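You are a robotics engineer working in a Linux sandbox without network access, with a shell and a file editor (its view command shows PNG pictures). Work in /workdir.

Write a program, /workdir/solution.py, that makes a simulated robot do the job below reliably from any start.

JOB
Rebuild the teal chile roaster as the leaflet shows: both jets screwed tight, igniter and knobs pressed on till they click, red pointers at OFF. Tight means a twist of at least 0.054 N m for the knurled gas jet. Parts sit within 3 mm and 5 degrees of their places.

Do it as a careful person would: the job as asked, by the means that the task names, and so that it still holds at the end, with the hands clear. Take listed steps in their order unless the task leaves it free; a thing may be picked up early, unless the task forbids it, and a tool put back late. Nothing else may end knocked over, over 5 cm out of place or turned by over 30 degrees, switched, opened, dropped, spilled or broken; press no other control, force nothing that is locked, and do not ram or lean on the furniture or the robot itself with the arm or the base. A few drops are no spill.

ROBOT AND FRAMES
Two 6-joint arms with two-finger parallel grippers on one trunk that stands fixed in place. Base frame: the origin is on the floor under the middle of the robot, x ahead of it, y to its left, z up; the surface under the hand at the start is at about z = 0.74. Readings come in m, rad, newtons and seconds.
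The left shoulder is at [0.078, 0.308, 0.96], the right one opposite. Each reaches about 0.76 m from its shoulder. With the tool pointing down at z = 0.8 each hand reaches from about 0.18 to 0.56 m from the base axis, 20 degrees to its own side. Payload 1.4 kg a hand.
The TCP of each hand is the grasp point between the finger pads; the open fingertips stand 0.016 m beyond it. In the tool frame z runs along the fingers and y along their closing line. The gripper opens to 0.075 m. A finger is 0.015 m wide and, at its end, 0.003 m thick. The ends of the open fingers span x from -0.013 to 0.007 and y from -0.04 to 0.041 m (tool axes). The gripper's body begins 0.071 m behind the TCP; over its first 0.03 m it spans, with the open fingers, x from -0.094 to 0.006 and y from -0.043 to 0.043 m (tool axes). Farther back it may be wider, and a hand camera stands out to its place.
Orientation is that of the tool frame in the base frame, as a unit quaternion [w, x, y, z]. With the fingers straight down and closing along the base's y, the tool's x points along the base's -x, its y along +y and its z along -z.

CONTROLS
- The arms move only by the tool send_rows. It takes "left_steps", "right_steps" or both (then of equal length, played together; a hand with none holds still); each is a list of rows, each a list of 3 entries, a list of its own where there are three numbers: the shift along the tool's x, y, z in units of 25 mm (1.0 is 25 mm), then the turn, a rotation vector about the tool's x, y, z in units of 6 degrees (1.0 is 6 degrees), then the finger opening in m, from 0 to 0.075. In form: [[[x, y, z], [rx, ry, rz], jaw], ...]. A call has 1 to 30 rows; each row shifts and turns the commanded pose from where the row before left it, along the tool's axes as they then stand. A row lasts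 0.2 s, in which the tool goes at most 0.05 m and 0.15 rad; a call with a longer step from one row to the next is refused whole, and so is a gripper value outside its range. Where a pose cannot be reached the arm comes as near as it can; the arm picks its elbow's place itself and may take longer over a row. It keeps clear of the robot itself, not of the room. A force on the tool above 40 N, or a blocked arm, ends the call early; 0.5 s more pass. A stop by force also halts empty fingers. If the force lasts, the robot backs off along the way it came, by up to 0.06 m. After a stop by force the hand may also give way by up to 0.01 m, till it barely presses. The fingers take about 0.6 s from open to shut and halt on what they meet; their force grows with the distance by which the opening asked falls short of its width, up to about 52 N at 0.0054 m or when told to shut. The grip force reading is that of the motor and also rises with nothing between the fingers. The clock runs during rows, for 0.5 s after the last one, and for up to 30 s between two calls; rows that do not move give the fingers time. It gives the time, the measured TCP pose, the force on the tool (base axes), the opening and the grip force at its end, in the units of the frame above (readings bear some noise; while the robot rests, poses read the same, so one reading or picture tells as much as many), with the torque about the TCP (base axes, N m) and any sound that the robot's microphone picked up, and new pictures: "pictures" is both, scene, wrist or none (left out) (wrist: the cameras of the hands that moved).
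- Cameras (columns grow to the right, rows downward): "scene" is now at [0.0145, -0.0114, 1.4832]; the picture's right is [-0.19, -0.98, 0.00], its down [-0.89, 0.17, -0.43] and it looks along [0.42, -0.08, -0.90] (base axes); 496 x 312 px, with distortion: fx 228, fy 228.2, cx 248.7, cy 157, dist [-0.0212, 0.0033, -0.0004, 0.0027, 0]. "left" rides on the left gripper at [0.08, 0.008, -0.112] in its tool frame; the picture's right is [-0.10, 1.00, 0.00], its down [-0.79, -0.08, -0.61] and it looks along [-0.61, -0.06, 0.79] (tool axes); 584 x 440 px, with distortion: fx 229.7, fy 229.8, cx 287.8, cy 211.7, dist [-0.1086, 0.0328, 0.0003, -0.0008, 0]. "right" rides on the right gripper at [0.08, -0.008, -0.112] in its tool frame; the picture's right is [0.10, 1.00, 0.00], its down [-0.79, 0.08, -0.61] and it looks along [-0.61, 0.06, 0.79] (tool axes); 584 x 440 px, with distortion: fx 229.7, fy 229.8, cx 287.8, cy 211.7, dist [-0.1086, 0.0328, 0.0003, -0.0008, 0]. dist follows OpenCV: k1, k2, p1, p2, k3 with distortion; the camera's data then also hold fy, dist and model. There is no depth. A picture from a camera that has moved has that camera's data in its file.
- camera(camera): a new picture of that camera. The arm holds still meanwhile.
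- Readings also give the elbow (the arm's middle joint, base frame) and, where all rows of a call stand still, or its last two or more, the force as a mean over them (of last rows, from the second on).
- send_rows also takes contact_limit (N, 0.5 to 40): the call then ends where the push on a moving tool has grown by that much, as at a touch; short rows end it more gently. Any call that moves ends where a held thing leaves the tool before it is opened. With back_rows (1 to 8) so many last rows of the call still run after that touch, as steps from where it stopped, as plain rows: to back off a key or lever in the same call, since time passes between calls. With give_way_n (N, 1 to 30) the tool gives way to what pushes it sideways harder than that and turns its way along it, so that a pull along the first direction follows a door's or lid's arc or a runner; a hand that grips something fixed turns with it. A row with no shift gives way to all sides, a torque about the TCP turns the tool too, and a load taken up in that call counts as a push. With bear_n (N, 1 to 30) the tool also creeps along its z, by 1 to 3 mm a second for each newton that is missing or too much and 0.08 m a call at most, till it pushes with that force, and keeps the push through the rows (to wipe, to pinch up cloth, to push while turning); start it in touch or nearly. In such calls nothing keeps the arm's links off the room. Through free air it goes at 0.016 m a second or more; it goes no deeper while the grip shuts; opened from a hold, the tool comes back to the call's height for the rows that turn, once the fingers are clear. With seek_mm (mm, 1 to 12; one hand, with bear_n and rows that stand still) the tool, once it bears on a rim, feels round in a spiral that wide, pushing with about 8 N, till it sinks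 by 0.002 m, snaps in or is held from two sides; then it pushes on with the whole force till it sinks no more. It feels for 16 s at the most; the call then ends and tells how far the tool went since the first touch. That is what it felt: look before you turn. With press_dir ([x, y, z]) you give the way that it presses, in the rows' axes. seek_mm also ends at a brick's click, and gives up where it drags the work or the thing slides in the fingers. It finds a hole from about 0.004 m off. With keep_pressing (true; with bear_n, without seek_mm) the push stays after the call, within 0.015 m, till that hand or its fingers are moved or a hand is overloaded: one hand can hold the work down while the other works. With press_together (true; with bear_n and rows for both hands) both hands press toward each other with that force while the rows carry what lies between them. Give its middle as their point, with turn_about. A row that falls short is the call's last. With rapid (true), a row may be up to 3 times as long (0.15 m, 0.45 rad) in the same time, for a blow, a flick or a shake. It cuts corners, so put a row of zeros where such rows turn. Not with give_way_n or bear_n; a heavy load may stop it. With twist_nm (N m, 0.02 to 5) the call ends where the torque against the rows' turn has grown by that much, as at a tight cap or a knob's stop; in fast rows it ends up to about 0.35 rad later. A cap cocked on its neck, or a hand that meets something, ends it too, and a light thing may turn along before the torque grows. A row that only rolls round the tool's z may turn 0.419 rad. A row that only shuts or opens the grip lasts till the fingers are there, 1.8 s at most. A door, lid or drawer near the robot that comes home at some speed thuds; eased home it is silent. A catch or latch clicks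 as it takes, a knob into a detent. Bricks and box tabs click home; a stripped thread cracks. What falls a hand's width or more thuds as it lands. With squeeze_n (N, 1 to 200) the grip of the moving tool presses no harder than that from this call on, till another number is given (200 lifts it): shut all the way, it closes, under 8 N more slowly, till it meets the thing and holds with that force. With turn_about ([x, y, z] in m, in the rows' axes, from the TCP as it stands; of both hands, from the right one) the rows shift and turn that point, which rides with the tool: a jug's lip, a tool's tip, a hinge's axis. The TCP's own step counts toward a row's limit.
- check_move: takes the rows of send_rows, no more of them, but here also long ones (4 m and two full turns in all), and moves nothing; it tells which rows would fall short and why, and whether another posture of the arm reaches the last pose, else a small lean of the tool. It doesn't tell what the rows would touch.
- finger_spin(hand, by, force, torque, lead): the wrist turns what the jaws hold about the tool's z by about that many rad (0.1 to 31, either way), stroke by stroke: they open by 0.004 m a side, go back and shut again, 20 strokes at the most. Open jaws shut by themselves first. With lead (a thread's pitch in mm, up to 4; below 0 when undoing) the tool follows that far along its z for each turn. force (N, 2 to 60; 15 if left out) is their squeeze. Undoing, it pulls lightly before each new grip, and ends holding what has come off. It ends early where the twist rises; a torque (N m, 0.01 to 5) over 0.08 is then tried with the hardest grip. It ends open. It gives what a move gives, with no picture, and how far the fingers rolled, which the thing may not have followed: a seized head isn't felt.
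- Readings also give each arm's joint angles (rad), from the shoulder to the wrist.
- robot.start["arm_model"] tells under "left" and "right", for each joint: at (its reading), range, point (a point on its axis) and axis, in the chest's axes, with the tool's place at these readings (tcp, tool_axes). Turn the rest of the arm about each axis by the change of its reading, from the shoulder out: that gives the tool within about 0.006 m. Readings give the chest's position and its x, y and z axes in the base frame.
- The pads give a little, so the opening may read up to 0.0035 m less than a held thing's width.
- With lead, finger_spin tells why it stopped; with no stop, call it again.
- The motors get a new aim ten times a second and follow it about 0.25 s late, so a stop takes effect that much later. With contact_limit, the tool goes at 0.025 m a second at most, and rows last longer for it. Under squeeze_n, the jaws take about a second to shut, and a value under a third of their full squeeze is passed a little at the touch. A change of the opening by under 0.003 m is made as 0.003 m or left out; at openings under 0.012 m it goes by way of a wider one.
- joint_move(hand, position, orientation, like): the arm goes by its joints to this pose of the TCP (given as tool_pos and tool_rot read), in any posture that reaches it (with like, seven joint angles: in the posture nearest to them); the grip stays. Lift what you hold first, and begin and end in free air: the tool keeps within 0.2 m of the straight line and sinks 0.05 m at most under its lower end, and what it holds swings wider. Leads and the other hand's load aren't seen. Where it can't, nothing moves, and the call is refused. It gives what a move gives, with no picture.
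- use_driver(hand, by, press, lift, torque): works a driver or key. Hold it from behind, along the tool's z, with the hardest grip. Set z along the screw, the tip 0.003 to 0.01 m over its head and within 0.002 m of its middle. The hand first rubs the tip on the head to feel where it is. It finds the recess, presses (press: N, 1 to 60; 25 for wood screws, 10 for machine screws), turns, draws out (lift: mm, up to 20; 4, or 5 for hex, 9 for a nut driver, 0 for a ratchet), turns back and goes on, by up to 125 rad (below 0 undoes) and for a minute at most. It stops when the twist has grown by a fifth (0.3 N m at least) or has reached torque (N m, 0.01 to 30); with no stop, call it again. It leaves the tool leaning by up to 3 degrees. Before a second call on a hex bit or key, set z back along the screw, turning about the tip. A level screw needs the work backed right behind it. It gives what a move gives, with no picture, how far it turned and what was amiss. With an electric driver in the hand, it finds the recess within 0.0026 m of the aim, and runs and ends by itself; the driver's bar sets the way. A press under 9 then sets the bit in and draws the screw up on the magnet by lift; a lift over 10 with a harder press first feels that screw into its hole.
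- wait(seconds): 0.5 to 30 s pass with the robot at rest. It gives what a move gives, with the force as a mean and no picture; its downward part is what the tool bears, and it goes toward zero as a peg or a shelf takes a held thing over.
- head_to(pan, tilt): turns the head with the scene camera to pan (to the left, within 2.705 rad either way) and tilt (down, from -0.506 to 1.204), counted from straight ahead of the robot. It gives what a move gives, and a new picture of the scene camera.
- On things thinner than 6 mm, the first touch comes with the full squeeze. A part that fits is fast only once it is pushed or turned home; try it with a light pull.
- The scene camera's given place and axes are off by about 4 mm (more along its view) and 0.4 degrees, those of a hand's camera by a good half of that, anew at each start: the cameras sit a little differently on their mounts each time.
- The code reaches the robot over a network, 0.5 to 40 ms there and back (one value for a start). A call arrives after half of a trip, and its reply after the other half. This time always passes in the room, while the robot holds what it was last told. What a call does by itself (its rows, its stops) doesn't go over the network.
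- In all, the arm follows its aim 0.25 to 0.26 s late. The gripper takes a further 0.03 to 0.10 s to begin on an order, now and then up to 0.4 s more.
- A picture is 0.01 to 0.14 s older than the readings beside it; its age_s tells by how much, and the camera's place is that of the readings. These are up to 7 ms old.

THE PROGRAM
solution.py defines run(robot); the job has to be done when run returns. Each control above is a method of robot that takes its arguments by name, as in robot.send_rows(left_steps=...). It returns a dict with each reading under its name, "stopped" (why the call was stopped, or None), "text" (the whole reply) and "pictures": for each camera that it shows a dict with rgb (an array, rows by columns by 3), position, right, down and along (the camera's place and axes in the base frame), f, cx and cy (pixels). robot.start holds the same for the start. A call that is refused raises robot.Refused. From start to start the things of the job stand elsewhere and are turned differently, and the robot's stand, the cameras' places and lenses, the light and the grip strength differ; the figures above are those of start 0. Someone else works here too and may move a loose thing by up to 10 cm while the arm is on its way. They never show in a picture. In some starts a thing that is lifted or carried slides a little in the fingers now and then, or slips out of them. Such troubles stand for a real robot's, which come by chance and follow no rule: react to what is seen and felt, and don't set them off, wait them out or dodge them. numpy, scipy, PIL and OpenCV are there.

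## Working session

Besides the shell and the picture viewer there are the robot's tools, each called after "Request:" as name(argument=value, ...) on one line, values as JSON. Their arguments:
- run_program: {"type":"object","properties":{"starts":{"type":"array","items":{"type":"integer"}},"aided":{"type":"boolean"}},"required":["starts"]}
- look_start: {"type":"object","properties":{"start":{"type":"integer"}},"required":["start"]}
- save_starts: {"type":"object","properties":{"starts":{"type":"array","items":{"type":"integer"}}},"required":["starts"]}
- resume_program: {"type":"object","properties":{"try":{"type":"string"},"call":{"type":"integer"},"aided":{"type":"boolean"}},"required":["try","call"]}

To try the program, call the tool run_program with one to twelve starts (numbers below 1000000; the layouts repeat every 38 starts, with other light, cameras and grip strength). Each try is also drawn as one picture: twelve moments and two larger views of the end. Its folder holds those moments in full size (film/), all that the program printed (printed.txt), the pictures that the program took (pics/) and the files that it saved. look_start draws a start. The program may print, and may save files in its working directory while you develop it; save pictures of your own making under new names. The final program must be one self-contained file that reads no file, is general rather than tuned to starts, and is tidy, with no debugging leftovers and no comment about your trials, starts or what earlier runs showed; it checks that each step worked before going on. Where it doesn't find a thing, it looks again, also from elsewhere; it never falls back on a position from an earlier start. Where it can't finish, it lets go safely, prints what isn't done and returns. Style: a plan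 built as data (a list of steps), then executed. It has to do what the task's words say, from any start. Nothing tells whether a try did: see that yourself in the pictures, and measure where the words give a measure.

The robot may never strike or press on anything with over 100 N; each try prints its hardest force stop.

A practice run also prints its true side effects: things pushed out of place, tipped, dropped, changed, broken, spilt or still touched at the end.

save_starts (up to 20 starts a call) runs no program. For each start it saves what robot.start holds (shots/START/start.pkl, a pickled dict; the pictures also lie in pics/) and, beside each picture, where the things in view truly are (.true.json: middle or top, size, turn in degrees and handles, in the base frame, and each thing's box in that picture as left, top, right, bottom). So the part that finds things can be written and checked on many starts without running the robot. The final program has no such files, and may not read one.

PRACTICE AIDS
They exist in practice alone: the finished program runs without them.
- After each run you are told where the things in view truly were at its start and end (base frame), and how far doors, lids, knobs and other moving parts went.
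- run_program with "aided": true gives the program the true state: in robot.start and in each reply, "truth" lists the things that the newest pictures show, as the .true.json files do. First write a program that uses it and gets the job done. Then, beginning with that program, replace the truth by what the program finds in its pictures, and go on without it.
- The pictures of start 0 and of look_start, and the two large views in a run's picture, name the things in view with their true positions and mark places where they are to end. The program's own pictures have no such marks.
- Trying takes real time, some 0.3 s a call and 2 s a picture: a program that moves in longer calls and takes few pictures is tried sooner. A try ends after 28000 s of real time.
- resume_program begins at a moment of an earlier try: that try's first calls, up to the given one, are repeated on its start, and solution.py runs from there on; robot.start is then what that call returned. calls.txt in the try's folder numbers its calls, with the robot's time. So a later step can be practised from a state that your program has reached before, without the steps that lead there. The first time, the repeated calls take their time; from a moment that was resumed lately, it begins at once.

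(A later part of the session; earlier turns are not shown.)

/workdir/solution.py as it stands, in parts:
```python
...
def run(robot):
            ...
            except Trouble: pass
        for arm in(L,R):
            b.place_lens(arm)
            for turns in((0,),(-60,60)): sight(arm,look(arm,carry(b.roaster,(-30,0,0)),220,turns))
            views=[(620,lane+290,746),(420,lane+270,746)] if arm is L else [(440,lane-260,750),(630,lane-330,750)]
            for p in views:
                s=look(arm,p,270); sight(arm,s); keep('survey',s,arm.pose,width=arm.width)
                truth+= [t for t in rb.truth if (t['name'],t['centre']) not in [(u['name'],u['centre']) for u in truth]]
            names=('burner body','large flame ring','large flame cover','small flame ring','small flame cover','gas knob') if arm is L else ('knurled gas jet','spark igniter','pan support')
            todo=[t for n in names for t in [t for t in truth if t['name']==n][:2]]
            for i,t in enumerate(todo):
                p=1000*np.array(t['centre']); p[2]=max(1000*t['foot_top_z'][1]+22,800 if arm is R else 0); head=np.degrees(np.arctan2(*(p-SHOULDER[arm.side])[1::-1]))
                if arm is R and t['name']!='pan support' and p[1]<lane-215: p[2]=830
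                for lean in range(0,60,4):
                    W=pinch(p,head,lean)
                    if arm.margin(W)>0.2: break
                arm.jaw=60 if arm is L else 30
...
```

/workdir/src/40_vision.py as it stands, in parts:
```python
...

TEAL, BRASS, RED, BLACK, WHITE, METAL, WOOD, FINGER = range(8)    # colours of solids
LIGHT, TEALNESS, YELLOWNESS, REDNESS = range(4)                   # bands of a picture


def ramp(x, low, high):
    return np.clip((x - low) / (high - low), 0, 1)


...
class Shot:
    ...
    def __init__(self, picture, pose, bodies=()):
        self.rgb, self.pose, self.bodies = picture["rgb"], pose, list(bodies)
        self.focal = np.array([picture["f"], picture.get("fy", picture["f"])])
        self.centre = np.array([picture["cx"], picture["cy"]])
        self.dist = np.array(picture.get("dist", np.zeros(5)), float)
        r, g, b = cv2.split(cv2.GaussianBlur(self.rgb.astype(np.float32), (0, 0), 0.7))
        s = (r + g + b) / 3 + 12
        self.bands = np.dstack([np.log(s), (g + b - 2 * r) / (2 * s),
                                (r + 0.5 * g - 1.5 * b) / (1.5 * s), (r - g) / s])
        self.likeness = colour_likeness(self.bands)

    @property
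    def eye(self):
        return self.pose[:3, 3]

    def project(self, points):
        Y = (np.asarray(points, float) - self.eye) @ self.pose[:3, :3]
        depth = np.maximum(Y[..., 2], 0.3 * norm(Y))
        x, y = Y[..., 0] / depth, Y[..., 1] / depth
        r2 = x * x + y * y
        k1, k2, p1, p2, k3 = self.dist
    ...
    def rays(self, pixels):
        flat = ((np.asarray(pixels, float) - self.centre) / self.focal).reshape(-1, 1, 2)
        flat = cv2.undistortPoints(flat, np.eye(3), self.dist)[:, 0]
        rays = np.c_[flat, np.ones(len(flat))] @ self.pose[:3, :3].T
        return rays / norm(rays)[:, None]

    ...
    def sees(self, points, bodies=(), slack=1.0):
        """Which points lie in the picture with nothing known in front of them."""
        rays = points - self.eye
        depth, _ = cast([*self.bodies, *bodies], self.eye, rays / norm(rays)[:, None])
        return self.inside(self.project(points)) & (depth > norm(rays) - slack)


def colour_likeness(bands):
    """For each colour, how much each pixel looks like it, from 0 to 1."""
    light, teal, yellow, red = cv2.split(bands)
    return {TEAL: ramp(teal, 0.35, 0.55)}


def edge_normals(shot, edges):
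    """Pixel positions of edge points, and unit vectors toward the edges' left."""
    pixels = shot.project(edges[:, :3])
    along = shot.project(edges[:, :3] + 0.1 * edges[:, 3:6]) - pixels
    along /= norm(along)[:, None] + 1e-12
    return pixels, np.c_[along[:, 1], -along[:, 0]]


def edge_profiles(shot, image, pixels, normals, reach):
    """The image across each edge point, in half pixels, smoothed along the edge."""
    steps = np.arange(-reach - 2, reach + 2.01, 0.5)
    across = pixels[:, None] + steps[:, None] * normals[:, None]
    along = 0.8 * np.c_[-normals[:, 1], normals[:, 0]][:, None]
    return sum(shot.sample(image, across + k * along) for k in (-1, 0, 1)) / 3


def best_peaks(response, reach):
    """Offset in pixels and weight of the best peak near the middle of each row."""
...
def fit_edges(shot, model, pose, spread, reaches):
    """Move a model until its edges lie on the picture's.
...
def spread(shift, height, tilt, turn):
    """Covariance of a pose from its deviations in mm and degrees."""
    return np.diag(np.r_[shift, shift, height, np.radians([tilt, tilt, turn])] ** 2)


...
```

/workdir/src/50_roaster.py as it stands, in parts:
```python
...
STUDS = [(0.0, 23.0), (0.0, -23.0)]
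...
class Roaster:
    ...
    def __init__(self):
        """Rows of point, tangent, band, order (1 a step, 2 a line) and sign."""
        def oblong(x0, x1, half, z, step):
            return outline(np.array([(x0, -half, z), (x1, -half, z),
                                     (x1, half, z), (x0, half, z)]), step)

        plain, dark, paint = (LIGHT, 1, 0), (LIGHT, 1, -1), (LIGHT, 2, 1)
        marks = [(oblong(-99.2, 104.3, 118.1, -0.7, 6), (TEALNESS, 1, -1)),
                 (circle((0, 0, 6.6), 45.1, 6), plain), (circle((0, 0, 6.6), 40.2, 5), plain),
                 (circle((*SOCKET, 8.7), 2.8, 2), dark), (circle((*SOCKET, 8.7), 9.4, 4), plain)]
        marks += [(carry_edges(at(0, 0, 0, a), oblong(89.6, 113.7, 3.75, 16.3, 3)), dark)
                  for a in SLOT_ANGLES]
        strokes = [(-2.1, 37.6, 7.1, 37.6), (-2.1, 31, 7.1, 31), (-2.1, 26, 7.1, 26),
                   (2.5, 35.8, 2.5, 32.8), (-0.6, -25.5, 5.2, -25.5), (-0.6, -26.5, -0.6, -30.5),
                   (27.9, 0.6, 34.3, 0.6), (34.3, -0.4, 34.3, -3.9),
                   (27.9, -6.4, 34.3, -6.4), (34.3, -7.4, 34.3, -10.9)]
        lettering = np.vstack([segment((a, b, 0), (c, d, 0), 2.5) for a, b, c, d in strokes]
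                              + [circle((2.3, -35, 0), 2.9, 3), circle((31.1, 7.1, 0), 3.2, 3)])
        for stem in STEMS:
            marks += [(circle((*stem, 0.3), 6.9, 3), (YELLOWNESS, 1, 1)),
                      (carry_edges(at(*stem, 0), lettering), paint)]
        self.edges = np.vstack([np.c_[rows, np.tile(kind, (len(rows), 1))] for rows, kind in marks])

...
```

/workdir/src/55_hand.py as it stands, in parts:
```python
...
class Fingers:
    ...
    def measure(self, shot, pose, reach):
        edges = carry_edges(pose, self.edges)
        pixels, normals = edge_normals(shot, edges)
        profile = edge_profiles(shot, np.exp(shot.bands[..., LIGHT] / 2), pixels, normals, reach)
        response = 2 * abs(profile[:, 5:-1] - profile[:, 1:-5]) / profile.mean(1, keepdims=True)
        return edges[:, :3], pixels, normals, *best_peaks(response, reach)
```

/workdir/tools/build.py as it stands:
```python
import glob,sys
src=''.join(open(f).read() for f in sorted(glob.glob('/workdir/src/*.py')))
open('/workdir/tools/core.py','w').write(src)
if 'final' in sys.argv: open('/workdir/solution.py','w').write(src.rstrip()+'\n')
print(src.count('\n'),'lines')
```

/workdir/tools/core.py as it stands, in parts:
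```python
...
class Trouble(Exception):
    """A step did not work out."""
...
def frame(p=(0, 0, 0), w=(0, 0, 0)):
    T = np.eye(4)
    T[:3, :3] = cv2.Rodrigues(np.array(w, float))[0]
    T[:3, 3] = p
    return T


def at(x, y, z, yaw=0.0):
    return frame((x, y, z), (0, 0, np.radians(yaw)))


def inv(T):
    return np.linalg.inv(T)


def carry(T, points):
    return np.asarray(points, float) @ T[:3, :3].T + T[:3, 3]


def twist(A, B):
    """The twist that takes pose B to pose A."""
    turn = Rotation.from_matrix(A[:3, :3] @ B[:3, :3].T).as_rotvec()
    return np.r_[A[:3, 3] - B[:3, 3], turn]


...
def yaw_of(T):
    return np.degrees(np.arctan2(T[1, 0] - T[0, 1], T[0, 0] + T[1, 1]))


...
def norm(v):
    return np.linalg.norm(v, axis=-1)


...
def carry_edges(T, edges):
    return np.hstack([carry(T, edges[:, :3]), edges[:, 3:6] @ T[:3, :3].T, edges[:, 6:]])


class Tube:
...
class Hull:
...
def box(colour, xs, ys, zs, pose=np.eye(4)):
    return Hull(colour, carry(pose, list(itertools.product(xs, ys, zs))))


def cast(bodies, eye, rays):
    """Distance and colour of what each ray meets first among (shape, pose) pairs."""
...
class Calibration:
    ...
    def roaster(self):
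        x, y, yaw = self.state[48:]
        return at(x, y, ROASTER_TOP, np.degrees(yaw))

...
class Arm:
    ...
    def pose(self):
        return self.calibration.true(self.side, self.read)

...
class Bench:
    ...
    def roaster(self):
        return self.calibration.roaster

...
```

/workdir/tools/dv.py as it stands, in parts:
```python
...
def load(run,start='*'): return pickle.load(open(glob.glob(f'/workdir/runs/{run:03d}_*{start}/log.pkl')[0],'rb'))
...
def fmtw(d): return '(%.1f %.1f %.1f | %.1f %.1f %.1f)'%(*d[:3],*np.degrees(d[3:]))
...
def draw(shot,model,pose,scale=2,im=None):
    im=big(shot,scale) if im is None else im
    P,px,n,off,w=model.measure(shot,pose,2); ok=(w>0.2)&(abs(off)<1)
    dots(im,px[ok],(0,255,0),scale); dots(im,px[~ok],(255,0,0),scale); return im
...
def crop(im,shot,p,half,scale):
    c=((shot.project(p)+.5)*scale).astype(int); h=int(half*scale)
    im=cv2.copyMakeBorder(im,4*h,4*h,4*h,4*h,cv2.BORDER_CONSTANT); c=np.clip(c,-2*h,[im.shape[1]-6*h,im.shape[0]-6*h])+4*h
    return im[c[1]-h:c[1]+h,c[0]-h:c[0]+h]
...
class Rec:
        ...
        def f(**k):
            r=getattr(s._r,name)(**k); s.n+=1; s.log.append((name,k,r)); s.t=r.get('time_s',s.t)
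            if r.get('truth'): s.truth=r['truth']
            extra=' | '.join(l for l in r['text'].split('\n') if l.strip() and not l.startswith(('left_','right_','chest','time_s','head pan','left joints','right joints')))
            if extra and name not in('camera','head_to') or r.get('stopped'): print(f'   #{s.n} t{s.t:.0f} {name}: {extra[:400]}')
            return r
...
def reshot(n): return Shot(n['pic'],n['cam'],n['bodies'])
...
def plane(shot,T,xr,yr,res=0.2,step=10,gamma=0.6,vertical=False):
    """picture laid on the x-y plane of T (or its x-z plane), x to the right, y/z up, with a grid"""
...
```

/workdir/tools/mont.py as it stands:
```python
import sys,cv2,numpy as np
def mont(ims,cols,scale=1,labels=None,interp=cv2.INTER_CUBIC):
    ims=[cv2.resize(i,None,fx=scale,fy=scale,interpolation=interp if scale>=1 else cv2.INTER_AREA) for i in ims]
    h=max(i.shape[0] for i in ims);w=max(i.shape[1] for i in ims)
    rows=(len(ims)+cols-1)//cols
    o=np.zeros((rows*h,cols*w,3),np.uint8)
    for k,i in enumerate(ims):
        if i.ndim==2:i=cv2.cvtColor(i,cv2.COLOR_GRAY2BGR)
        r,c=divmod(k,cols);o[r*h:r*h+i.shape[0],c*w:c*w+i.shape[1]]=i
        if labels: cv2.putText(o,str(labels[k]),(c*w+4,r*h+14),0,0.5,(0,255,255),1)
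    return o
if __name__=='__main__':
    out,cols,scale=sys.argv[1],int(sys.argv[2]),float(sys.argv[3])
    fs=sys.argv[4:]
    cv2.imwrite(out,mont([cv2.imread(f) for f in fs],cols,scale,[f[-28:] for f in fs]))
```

View /workdir/v/a.png

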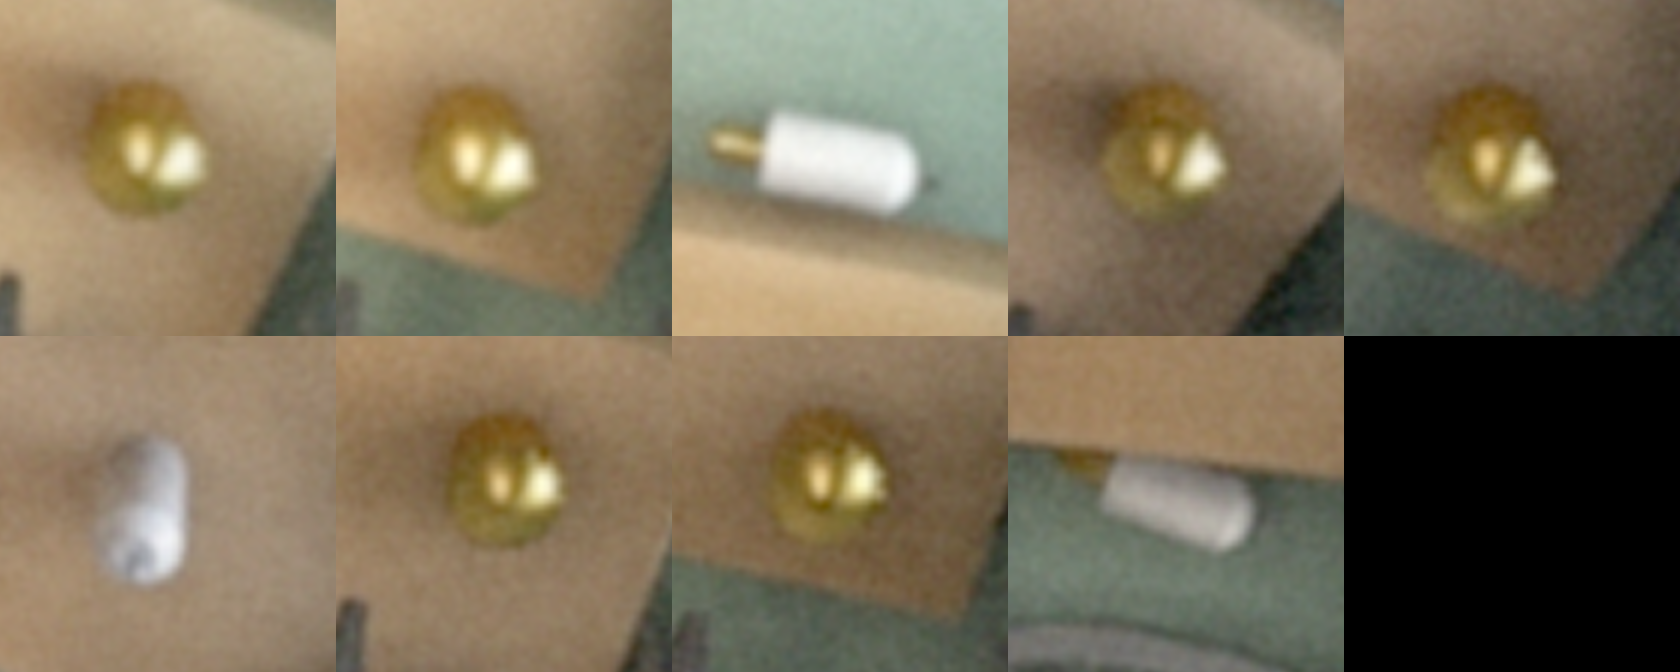

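```bash
cd /workdir; cat > /tmp/a.py <<'E'
import sys; sys.path.insert(0,'/workdir/tools')
from dv import *
D=pickle.load(open('/workdir/tools/d32.pkl','rb'))
np.set_printoptions(precision=2,suppress=True,linewidth=190)
# colour of table, wood, fingers, knob per start and camera
for s,d in D.items():
    for side in('left','right'):
        row=[]
        for n in d['notes']:
            if n['side']!=side or n['tag'] not in('fingers','survey','close'): continue
            rgb=n['pic']['rgb'].astype(float)+1; r,g,b=rgb.transpose(2,0,1)
            m=(g>1.12*r)&(g>1.0*b)&(g<1.7*r)
            t=np.median(rgb[m],0); f=np.median(rgb[380:430,250:330].reshape(-1,3),0)
            row.append('%s %3d %.2f %.2f|%3d %.2f %.2f'%(n['tag'][0],t[1],t[0]/t[1],t[2]/t[1],f[1],f[0]/f[1],f[2]/f[1]))
        if row: print(s,side[0],'  '.join(row[:3]+row[-4::2]))
E
python /tmp/a.py
```

```text
1 l f 200 0.79 0.90|146 0.89 1.08  s 109 0.80 0.84| 63 0.94 0.98  s 220 0.80 0.90| 75 0.95 1.03  c 101 0.80 0.82| 65 0.88 0.98  c 183 0.80 0.89| 74 0.92 1.03
1 r f 156 0.83 0.86| 39 1.03 0.92  s 146 0.83 0.86| 44 0.98 1.00  s 121 0.83 0.80| 49 0.90 1.02  c 138 0.80 0.87| 43 0.98 0.93  c 151 0.83 0.83| 54 0.94 1.04
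4 l f 172 0.85 0.84|134 1.01 0.95  s 101 0.87 0.78| 68 1.03 0.88  s 197 0.86 0.80| 59 1.02 0.97  c 203 0.87 0.82| 54 1.00 0.94  c 222 0.87 0.82| 66 0.97 1.00
4 r f 151 0.85 0.83| 44 1.00 0.93  f 175 0.86 0.85| 49 1.00 0.92  f 157 0.85 0.83| 45 1.00 0.91  f 151 0.85 0.83| 44 1.00 0.93  f 157 0.85 0.83| 45 1.00 0.91
6 l f 178 0.86 0.87| 96 0.97 1.03  s 117 0.83 0.84| 47 1.00 0.87  s 184 0.88 0.85| 62 1.05 0.97  c 197 0.87 0.86| 53 1.09 0.87  c 152 0.84 0.84| 60 1.02 0.97
6 r f 123 0.86 0.83| 43 1.12 0.91  s 133 0.86 0.83| 46 1.09 0.91  s 102 0.86 0.83| 44 0.98 0.98  c 118 0.84 0.85| 33 1.06 0.91  c 116 0.85 0.84| 43 1.07 0.91
7 l f 178 0.78 0.96|110 0.90 1.15  s 124 0.77 0.95| 46 0.91 1.09  s 202 0.80 0.96| 62 0.95 1.11  c 104 0.75 0.95| 49 0.88 1.10  c 177 0.79 0.95| 64 0.92 1.12
7 r f 115 0.83 0.90| 27 1.07 1.00  s 127 0.83 0.90| 35 0.97 1.10  s 108 0.85 0.88| 41 0.93 1.10  c  98 0.81 0.91| 25 0.96 1.00  c 108 0.82 0.89| 35 0.94 1.11
9 l f 118 0.76 0.92| 70 0.90 1.11  s 104 0.78 0.89| 43 0.93 1.07  s 126 0.83 0.89| 50 0.96 1.06  c  90 0.73 0.91| 51 0.92 1.06  c 125 0.82 0.88| 52 0.94 1.06
9 r f 128 0.85 0.85| 43 1.12 0.91  f 128 0.85 0.84| 39 1.10 0.92  f 133 0.85 0.86| 45 1.11 0.91  f 128 0.85 0.85| 43 1.12 0.91  f 133 0.85 0.86| 45 1.11 0.91
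11 l f 130 0.80 0.88| 77 0.92 1.08  s  96 0.85 0.82| 34 1.00 0.97  s 137 0.84 0.85| 47 0.98 1.02  c  92 0.83 0.85| 41 0.95 1.02  c 122 0.84 0.84| 48 0.96 1.04
11 r f 103 0.83 0.83| 27 1.11 0.89  s  97 0.86 0.81| 31 1.03 1.00  s  64 0.83 0.83| 28 0.89 1.04  c  89 0.82 0.83| 22 1.00 0.95  c  90 0.86 0.81| 31 1.00 0.97
12 l f 130 0.85 0.84| 94 1.02 1.01  s  97 0.82 0.87| 52 1.00 0.96  s 124 0.86 0.84| 67 1.04 1.00  c  95 0.82 0.84| 60 1.03 0.98  c 111 0.86 0.85| 71 1.04 0.99
12 r f  92 0.85 0.84| 26 1.08 0.92  s 102 0.85 0.82| 51 1.02 0.94  s  96 0.85 0.81| 51 1.02 0.94  c  97 0.86 0.84| 34 0.97 0.97  c  99 0.86 0.83| 49 1.02 0.96
17 l f 138 0.86 0.84|111 1.04 0.98  s  94 0.86 0.83| 52 1.06 0.92  s 142 0.86 0.84| 70 1.10 0.96  c 118 0.85 0.81| 71 1.10 0.95  c 132 0.86 0.84| 75 1.09 0.95
17 r f 106 0.85 0.85| 30 1.03 0.97  s  94 0.85 0.84| 27 1.00 1.04  s  99 0.86 0.84| 31 1.00 1.06  c 101 0.84 0.87| 29 1.07 0.97  c  98 0.86 0.85| 31 1.00 1.03
```

```bash
cd /workdir; cp -r src src_old; python - <<'E'
import re
p='/workdir/src/40_vision.py'; s=open(p).read()
s=s.replace('''TEAL, BRASS, RED, BLACK, WHITE, METAL, WOOD, FINGER = range(8)    # colours of solids
LIGHT, TEALNESS, YELLOWNESS, REDNESS = range(4)                   # bands of a picture
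''','''# Colours of solids. Where two meet, the edge is told by the first of them.
RED, BRASS, WHITE, BLACK, METAL, TEAL, WOOD, FINGER = range(8)
TABLE_GREEN = np.array([106, 128, 110], np.float32)
''')
a=s.index('        r, g, b = cv2.split(cv2.GaussianBlur'); b=s.index('    @property\n    def eye')
s=s[:a]+'''        self.bands, self.likeness = colour_maps(self.rgb)

'''+s[b:]
a=s.index('def colour_likeness'); b=s.index('def edge_normals')
s=s[:a]+'''def colour_maps(rgb):
    """For each colour, a band in which it stands out and each pixel's likeness to it."""
    rgb = cv2.GaussianBlur(rgb.astype(np.float32), (0, 0), 0.7)
    r, g, b = cv2.split(rgb)
    table = rgb[(g > 1.1 * r) & (g < 1.5 * r) & (g > 1.02 * b)]
    r, g, b = cv2.split(rgb * TABLE_GREEN / np.median([*table[::20], *[TABLE_GREEN] * 50], 0))
    level = (r + g + b) / 3 + 12
    red, yellow = (r - g) / level, (r + 0.5 * g - 1.5 * b) / (1.5 * level)
    teal, light, pale = (g + b - 2 * r) / (2 * level), np.log(level / 127), np.log((b + 12) / 122)
    tint = np.hypot(2 * red, yellow)
    bands = {RED: red / 2, BRASS: yellow, WHITE: pale, BLACK: -light, METAL: -tint,
             TEAL: teal, WOOD: red}
    likeness = {TEAL: ramp(teal, 0.35, 0.55)}
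    return np.dstack([bands[colour] for colour in range(FINGER)]), likeness


'''+s[b:]
open(p,'w').write(s)
p='/workdir/src/50_roaster.py'; s=open(p).read()
s=s.replace('(LIGHT, 1, 0), (LIGHT, 1, -1), (LIGHT, 2, 1)','(BLACK, 1, 0), (BLACK, 1, 1), (BLACK, 2, -1)').replace('TEALNESS','TEAL').replace('YELLOWNESS','BRASS').replace('23.0','22.3')
open(p,'w').write(s)
p='/workdir/src/55_hand.py'; s=open(p).read()
s=s.replace('np.exp(shot.bands[..., LIGHT] / 2)','np.exp(-shot.bands[..., BLACK] / 2)')
open(p,'w').write(s)
E
cat > src/52_parts.py <<'E'
# --------------------------------------------------------------- the parts
# A part's frame has its origin under its middle, as it sits on the roaster.

class Kind:
    def __init__(self, name, shape):
        self.name, self.shape = name, shape

    def measure(self, shot, pose, reach):
        eye = carry(inv(pose), shot.eye)
        step = 2.5 * norm(eye) / shot.focal[0]
        edges = carry_edges(pose, np.vstack([solid.edges(eye, step) for solid in self.shape]))
        edges = edges[shot.sees(edges[:, :3], [(self.shape, pose)], slack=0.2)]
        if len(edges) < 6:
            raise Trouble(f"the {self.name} is out of view")
        pixels, normals = edge_normals(shot, edges)
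        left, right = (cast([(self.shape, pose)], shot.eye, shot.rays(pixels + k * normals))[1] % 99
                       for k in (1, -1))
        profile = edge_profiles(shot, shot.bands, pixels, normals, reach)
        rise = profile[:, 5:-1] - profile[:, 1:-5]
        response = np.sign(right - left)[:, None] * rise[np.arange(len(edges)), :, np.minimum(left, right) % FINGER]
        response += 0.3 * abs(rise[..., BLACK])
        keep = left != right
        return edges[keep, :3], pixels[keep], normals[keep], *best_peaks(response[keep], reach)


def plate(colour, corners, thickness):
    """A flat piece that stands in the x-z plane."""
    return Hull(colour, [(x, y, z) for x, z in corners for y in (-thickness / 2, thickness / 2)])


ALONG_X = frame(w=(0, np.pi / 2, 0))
JET = Kind("gas jet", [Tube(BRASS, 7.3, 0, 9.5), Tube(BRASS, 3, 9.5, 15)])
IGNITER = Kind("igniter", [Tube(BRASS, 2.4, 0, 9), Tube(WHITE, 5.8, 9, 27), Tube(WHITE, 3.5, 27, 29.5)])
BURNER = Kind("burner body", [Tube(METAL, 50, 0, 18), Tube(METAL, 56, 18, 24), Tube(METAL, 35, 24, 28, 31),
                              Tube(METAL, 14.5, 24, 37), Tube(METAL, 9.5, 37, 43)]
              + [Tube(BLACK, 3.3, 24, 24.3, pose=at(*p, 0)) for p in STUDS])
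LARGE_RING = Kind("large flame ring", [Tube(BRASS, 56, 0, 14, 36)])
LARGE_COVER = Kind("large flame cover", [Tube(BLACK, 60, 6, 12, 30), Tube(BLACK, 35, 0, 6, 30)])
SMALL_RING = Kind("small flame ring", [Tube(BRASS, 18.5, 0, 14, 10.3)])
SMALL_COVER = Kind("small flame cover", [Tube(BLACK, 22, 6, 14), Tube(BLACK, 9.5, 0, 6)])
SUPPORT = Kind("pan support", [plate(BLACK, [(-11.5, 0), (11.5, 0), (11.5, 69), (-11.5, 69)], 6.4),
                               plate(BLACK, [(11.5, 48), (20.5, 58), (20.5, 69), (11.5, 69)], 6.4),
                               plate(BLACK, [(20.5, 58), (50.5, 63), (50.5, 69), (20.5, 69)], 6.4),
                               plate(BLACK, [(-11.5, 69), (-2.5, 69), (-2.5, 77), (-11.5, 77)], 8)])
KNOB = Kind("gas knob", [Tube(WHITE, 19.5, 0, 14), box(WHITE, (-18.5, 18.5), (-6, 6), (14, 28)),
                         box(RED, (2, 16), (-2, 2), (28, 28.3))])
SCREEN = Kind("roasting screen", [Tube(METAL, 100, 0, 7, 93),
                                  Tube(WOOD, 10, 112, 172, pose=at(0, 0, 26) @ ALONG_X)])
BOARD = Kind("board", [box(WOOD, (-137.5, 137.5), (-150, 150), (0, 6))])
STAND = Kind("stand", [box(WOOD, (-42.5, 42.5), (-135, 135), (0, 22))])


E
cat >> tools/dv.py <<'E'
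KINDS={'knurled gas jet':'JET','spark igniter':'IGNITER','burner body':'BURNER','large flame ring':'LARGE_RING','large flame cover':'LARGE_COVER','small flame ring':'SMALL_RING','small flame cover':'SMALL_COVER','pan support':'SUPPORT','gas knob':'KNOB','roasting screen':'SCREEN'}
def kind_of(t): return getattr(core,KINDS[t['name']])
def part_pose(t):
    c=1000*np.array(t['centre']); n=t['name']; h={'knurled gas jet':16,'spark igniter':32,'burner body':43,'large flame cover':12,'pan support':77,'gas knob':28,'roasting screen':36}.get(n,14)
    if n=='spark igniter' and t['tilt']>45: return at(*c,t['yaw'])@frame(w=(0,np.pi/2,0))@at(0,0,-16)
    T=at(*c,t['yaw'])@at(0,0,-h/2)
    if n=='pan support': return T@at(0,0,0,180)@at(-19.5,0,0)
    if n=='roasting screen': return T@at(-36,0,0)
    return T@at(0,0,0,90)
E
python tools/build.py; cat > /tmp/a.py <<'E'
import sys; sys.path.insert(0,'/workdir/tools')
from dv import *
D=pickle.load(open('/workdir/tools/d32.pkl','rb'))
ims=[];lab=[]
for s in (1,7,11,12,17):
    for n in D[s]['notes']:
        if n['tag']=='close':
            S=reshot(n); t=n['target']; K=kind_of(t); T=part_pose(t); p=1000*np.array(t['centre'])
            try: f=fit_edges(S,K,T,spread(5,3,3,5),(10,8,6,4,3,2,2))
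            except Trouble as e: print(e); continue
            print(s,t['name'],'tilt',t['tilt'],'%.2f %d'%(f.score,f.count),fmtw(twist(f.pose,T)))
            h=90 if K in(BURNER,LARGE_RING,LARGE_COVER) else 60 if K is SUPPORT else 36; sc=180//h
            ims.append(crop(draw(S,K,f.pose,sc),S,p,h,sc)[...,::-1]); lab.append(f'{s} %.2f'%f.score)
cv2.imwrite('/workdir/v/a.png',mont(ims[:24],6,1,lab))
E
python /tmp/a.py
```

```text
945 lines
1 burner body tilt 7 0.63 337 (-7.7 1.9 -2.4 | -0.2 6.6 -0.3)
1 large flame ring tilt 0 0.65 316 (-1.5 4.4 -4.8 | 1.4 -0.4 0.0)
1 large flame cover tilt 0 0.71 300 (-3.1 9.2 -1.7 | 0.7 0.3 -0.0)
1 small flame ring tilt 0 0.86 101 (-2.4 2.9 -1.5 | -0.4 -1.2 -0.0)
1 small flame cover tilt 0 0.30 82 (3.8 -0.3 -0.7 | 0.1 1.6 -0.0)
1 gas knob tilt 0 0.65 122 (-0.5 3.2 -1.5 | -1.1 0.0 -1.8)
1 gas knob tilt 0 0.60 118 (-0.6 6.6 1.5 | 0.0 -0.5 -0.8)
1 knurled gas jet tilt 0 0.71 37 (0.4 -3.4 -0.6 | 0.2 -0.4 0.0)
1 knurled gas jet tilt 0 0.73 37 (1.6 -3.7 -0.1 | 0.7 -0.1 0.0)
1 spark igniter tilt 90 0.72 43 (-0.4 -5.1 0.4 | 0.5 -0.0 1.2)
1 pan support tilt 0 0.81 178 (-1.6 -6.4 3.0 | -0.4 -1.7 -0.7)
1 pan support tilt 0 0.68 175 (-3.0 -4.4 3.2 | 0.7 -1.8 -0.3)
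7 burner body tilt 0 0.81 241 (-1.6 2.7 -0.6 | 0.2 0.5 0.2)
7 large flame ring tilt 0 0.62 321 (-2.5 4.5 -1.5 | 0.3 0.6 -0.0)
7 large flame cover tilt 0 0.79 308 (-3.2 5.5 -1.4 | 0.9 1.3 -0.0)
7 small flame ring tilt 0 0.91 101 (0.3 2.3 -0.7 | -0.4 -2.0 -0.0)
7 small flame cover tilt 0 0.95 82 (0.1 4.1 -2.8 | -0.2 3.1 -0.0)
7 gas knob tilt 0 0.77 119 (-1.1 1.5 1.5 | 0.3 -0.4 -3.3)
7 gas knob tilt 8 0.68 124 (-1.9 2.6 5.1 | -0.8 -5.6 0.3)
7 knurled gas jet tilt 0 0.74 36 (0.4 -2.2 0.2 | 0.8 0.3 -0.0)
7 knurled gas jet tilt 0 0.56 39 (1.7 -2.6 0.1 | 0.0 -0.3 -0.0)
7 spark igniter tilt 0 0.67 39 (0.2 -3.1 1.0 | 0.7 1.4 0.0)
7 pan support tilt 0 0.81 124 (1.3 -4.0 0.6 | 0.1 0.4 -1.5)
7 pan support tilt 0 0.73 173 (-3.0 -4.9 2.5 | 0.6 -0.5 0.5)
11 burner body tilt 0 0.85 222 (-1.4 3.4 -0.6 | -0.3 -0.1 -0.4)
11 large flame ring tilt 0 0.70 302 (-1.6 5.7 -0.8 | -0.3 0.7 -0.0)
11 large flame cover tilt 0 0.81 290 (-1.9 5.7 -2.5 | 0.4 0.4 -0.0)
11 small flame ring tilt 0 0.91 100 (-0.9 1.5 -1.3 | -0.5 -0.2 0.0)
11 small flame cover tilt 0 0.96 79 (0.7 3.2 -5.0 | -0.5 3.2 -0.0)
11 gas knob tilt 0 0.74 110 (-2.8 2.3 0.6 | 0.3 1.2 2.4)
11 gas knob tilt 0 0.74 114 (-2.6 4.4 1.2 | -1.3 1.2 -0.3)
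11 knurled gas jet tilt 0 0.80 35 (-2.3 0.1 0.6 | 0.7 0.5 -0.0)
11 knurled gas jet tilt 0 0.74 37 (-2.2 -1.1 1.2 | -1.0 0.2 -0.0)
11 spark igniter tilt 90 0.35 49 (1.4 -6.8 -0.0 | -0.3 -0.4 -0.0)
11 pan support tilt 0 0.80 183 (-6.4 -3.6 2.9 | 0.3 -1.4 0.2)
11 pan support tilt 0 0.78 118 (-6.6 -2.8 2.5 | 0.2 -1.6 -0.7)
12 burner body tilt 7 0.85 222 (-4.3 5.1 -0.5 | -0.0 7.0 -0.0)
12 large flame ring tilt 0 0.66 313 (-2.8 4.3 -0.4 | -0.1 0.7 0.0)
12 large flame cover tilt 0 0.83 309 (-3.5 4.4 -2.1 | -0.2 0.6 -0.0)
12 small flame ring tilt 0 0.81 102 (-1.1 3.0 -0.1 | 0.3 -0.3 0.0)
12 small flame cover tilt 0 0.94 83 (-0.6 2.6 -4.2 | 0.3 3.1 -0.0)
12 gas knob tilt 15 0.63 111 (-0.5 0.7 2.0 | -1.0 -9.0 -1.6)
12 gas knob tilt 0 0.70 120 (-3.7 3.0 3.2 | -0.0 1.0 1.3)
12 knurled gas jet tilt 0 0.79 34 (-1.9 -0.8 0.6 | 0.4 0.4 0.0)
12 knurled gas jet tilt 0 0.70 35 (-1.8 -2.4 -0.2 | 0.0 0.0 0.0)
12 spark igniter tilt 90 0.52 55 (-2.2 -4.0 -0.7 | 0.6 -0.2 -0.2)
12 pan support tilt 0 0.88 183 (-2.7 -2.5 2.4 | 1.4 -2.7 -0.3)
12 pan support tilt 0 0.63 148 (-5.2 -3.6 2.2 | 0.5 -0.7 -0.4)
17 burner body tilt 7 0.87 257 (-0.5 2.3 2.1 | 0.0 6.6 -1.0)
17 large flame ring tilt 0 0.85 308 (1.7 6.0 2.3 | 0.1 0.1 -0.0)
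17 large flame cover tilt 0 0.85 294 (-1.0 5.9 -0.6 | 0.2 0.8 -0.0)
17 small flame ring tilt 0 0.91 103 (-1.8 3.3 1.0 | 0.0 -0.1 -0.0)
17 small flame cover tilt 0 0.94 81 (-0.3 3.9 -2.6 | -0.6 3.5 -0.0)
17 gas knob tilt 0 0.78 120 (-0.6 2.7 1.8 | 1.8 -1.1 -0.2)
17 gas knob tilt 0 0.68 122 (-0.3 4.4 1.5 | -1.5 1.2 -1.9)
17 knurled gas jet tilt 0 0.78 36 (-0.7 -1.4 1.2 | 0.4 0.4 0.0)
17 knurled gas jet tilt 0 0.55 36 (0.2 -2.1 0.0 | 0.7 0.2 -0.0)
17 spark igniter tilt 90 0.78 46 (-2.3 -2.8 -0.1 | -0.5 0.2 -0.3)
17 pan support tilt 0 0.72 145 (-2.1 -3.5 1.3 | 0.4 -0.9 -0.8)
17 pan support tilt 0 0.70 183 (-6.2 -3.8 0.8 | 0.6 -2.2 1.0)
```

View /workdir/v/a.png

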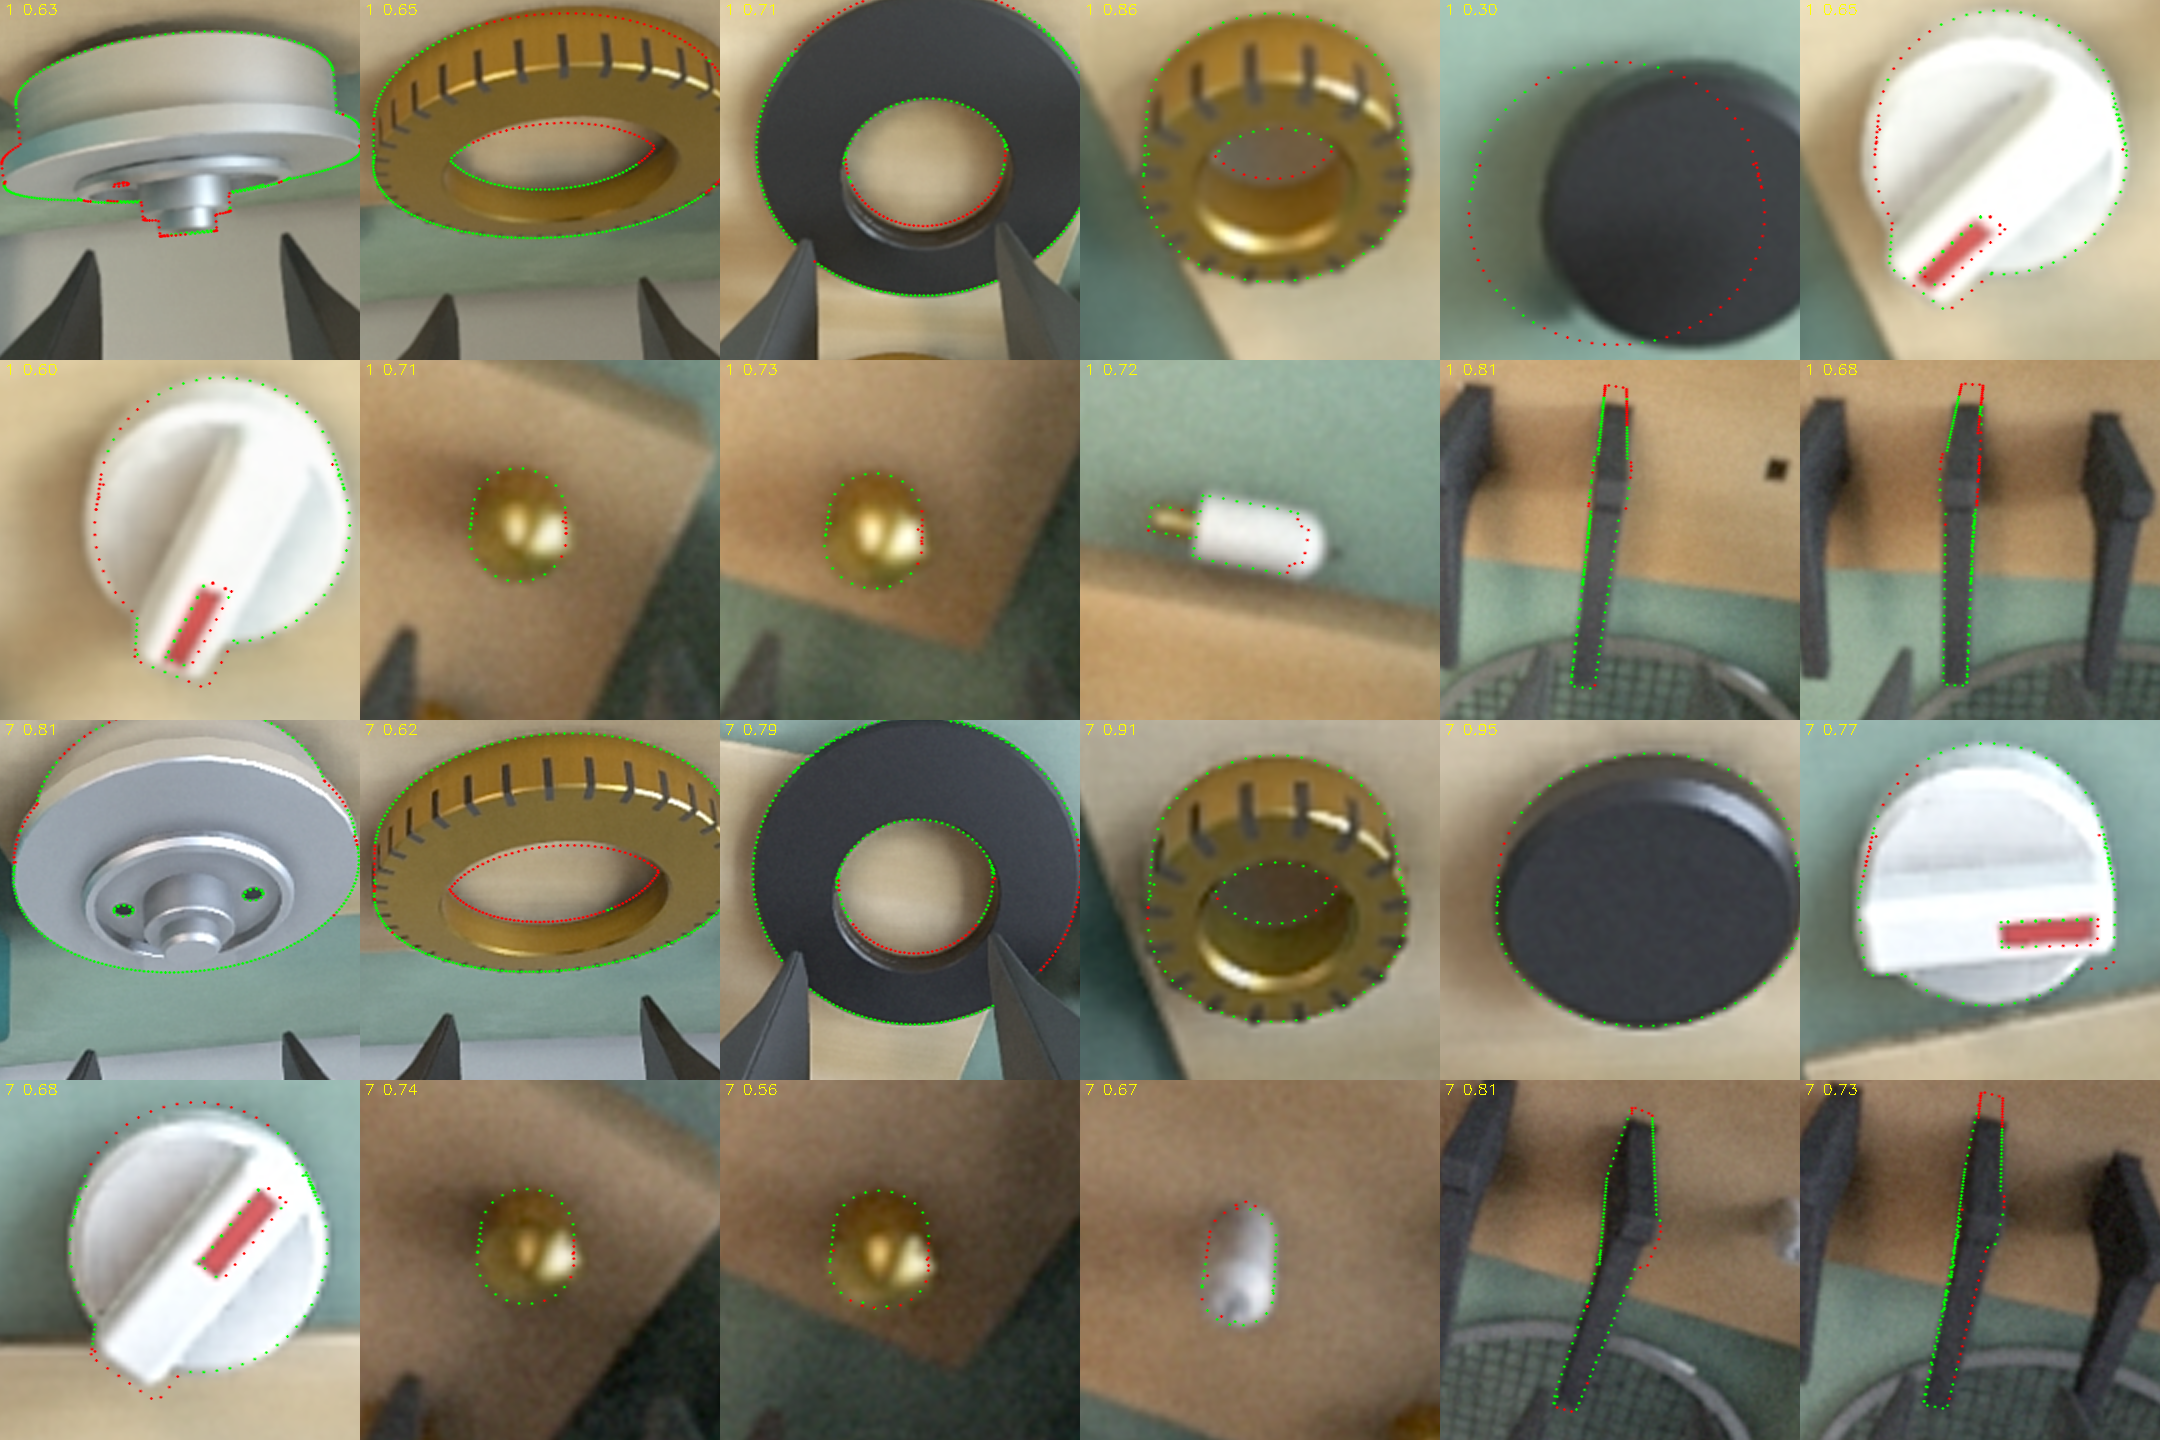

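```bash
cd /workdir; cat > tools/dims.py <<'E'
import sys; sys.path.insert(0,'/workdir/tools')
from dv import *
D=pickle.load(open('/workdir/tools/d32.pkl','rb'))
def sup(p): return [plate(BLACK,[(-p[0],0),(p[0],0),(p[0],p[2]),(-p[0],p[2])],p[1]),plate(BLACK,[(p[0],48),(20.5,58),(20.5,p[2]),(p[0],p[2])],p[3]),plate(BLACK,[(20.5,58),(p[4],p[5]),(p[4],p[2]),(20.5,p[2])],p[3]),plate(BLACK,[(-p[0],p[2]),(p[6],p[2]),(p[6],77),(-p[0],77)],p[7])]
M={'large flame ring':(lambda p:[Tube(BRASS,56,0,p[1],p[0])],[36,14]),
 'large flame cover':(lambda p:[Tube(BLACK,60,p[0],12,p[1]),Tube(BLACK,p[2],0,p[0],p[3])],[6,30,35,31]),
 'small flame ring':(lambda p:[Tube(BRASS,18.5,0,p[1],p[0])],[10.3,14]),
 'small flame cover':(lambda p:[Tube(BLACK,22,p[0],p[1]),Tube(BLACK,9.5,0,p[0])],[6,14]),
 'gas knob':(lambda p:[Tube(WHITE,19.5,0,p[0]),box(WHITE,(-p[1],p[1]),(-p[2],p[2]),(p[0],p[6])),box(RED,(p[3],p[4]),(-p[5],p[5]),(p[6],p[6]+.3))],[12,17.5,5.5,2,15,1.8,27.5]),
 'burner body':(lambda p:[Tube(METAL,p[0],0,p[1]),Tube(METAL,56,p[1],p[2]),Tube(METAL,35,24,28,31),Tube(METAL,14.5,24,37),Tube(METAL,9.5,37,43)]+[Tube(BLACK,p[3],p[2],p[2]+.3,pose=at(0,y*p[4],0)) for y in(1,-1)],[50,18,24,3.3,22.3]),
 'spark igniter':(lambda p:[Tube(BRASS,p[0],0,9),Tube(WHITE,p[1],9,p[2]),Tube(WHITE,p[3],p[2],p[4])],[2.4,5.8,29,3.5,32]),
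 'knurled gas jet':(lambda p:[Tube(BRASS,7.3,0,p[0]),Tube(BRASS,p[1],p[0],p[2])],[9.5,3,15]),
 'pan support':(sup,[11.5,6.4,69,6.4,50.5,63,-2.5,8])}
for name in sys.argv[1:]:
    name=[k for k in M if name in k][0]; mk,p=M[name]; p=np.array(p,float); C=[]
    for s in D:
        for n in D[s]['notes']:
            if n['tag']=='close' and n['target']['name']==name:
                S=reshot(n); t=n['target']; T=part_pose(t); K=Kind(name,mk(p))
                if name=='pan support': S.bodies.append(([box(WOOD,(-50,50),(-50,50),(0,16))],T))
                f=fit_edges(S,K,T,spread(5,3,3 if t['tilt'] in(0,90) else 8,5),(10,8,6,4,3,2,2))
                if t['tilt']==0: f.pose=at(*f.pose[:3,3],yaw_of(f.pose))
                if f.score>0.5: C.append([S,f.pose,t['tilt']==0,T])
    def total(p,commit=False):
        K=Kind(name,mk(p)); tot=0
        for c in C:
            f=fit_edges(c[0],K,c[1],spread(5,3,.5 if c[2] else 3,5),(2,2))
            _,_,_,off,w=K.measure(c[0],f.pose,2); tot+=(w*np.exp(-(off/0.7)**2)).mean()
            if commit: c[1]=at(*f.pose[:3,3],yaw_of(f.pose)) if c[2] else f.pose
        return tot/len(C)
    best=total(p,True); print(name,len(C),'%.3f'%best)
    for h in(1,.5,.25):
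        for i in range(len(p)):
            for sg in(1,-1):
                moved=False
                for _ in range(4):
                    q=p.copy(); q[i]+=sg*h; v=total(q)
                    if v>best+0.002: p,best,moved=q,v,True
                    else: break
                if moved: break
        best=total(p,True)
    print('   ',np.round(p,2).tolist(),'%.3f'%best,'mean shift',np.mean([twist(c[1],c[3])[:3] for c in C],0),flush=True)
E
(timeout 550 python tools/dims.py "large flame ring" "large flame cover" "small flame ring" "small flame cover" burner jet &  timeout 550 python tools/dims.py knob igniter support; wait)
```

```text
large flame ring 7 0.553
    [37.25, 13.5] 0.770 mean shift [-2.4  5.1 -1.1]
large flame cover 7 0.726
    [11.5, 30.0, 35.0, 31.5] 0.835 mean shift [-2.9  5.6 -2.2]
small flame ring 8 0.719
    [10.3, 12.0] 0.794 mean shift [-3.1  1.2  4.5]
small flame cover 7 0.731
    [8.5, 14.0] 0.869 mean shift [ 0.3  1.7 -1.9]
gas knob 15 0.686
    [10.5, 16.5, 5.0, 2.0, 14.0, 1.3, 26.5] 0.756 mean shift [-4.   3.1  8.8]
spark igniter 4 0.596
    [2.65, 5.8, 30.5, 4.5, 32.0] 0.667 mean shift [-2.  -4.1  1.1]
burner body 7 0.679
    [49.5, 17.5, 23.25, 3.05, 22.05] 0.772 mean shift [-3.6  3.3  0.4]
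knurled gas jet 10 0.582
    [10.0, 2.75, 15.0] 0.607 mean shift [-0.7 -2.1  0.9]
pan support 10 0.574
    [10.75, 7.4, 72.0, 6.9, 51.0, 63.0, -2.5, 7.75] 0.756 mean shift [-3.9 -4.1  2.7]/workdir/tools/core.py:138: RuntimeWarning: invalid value encountered in divide
  return np.hstack([a + share * (b - a), np.tile((b - a) / norm(b - a), (count, 1))])
```

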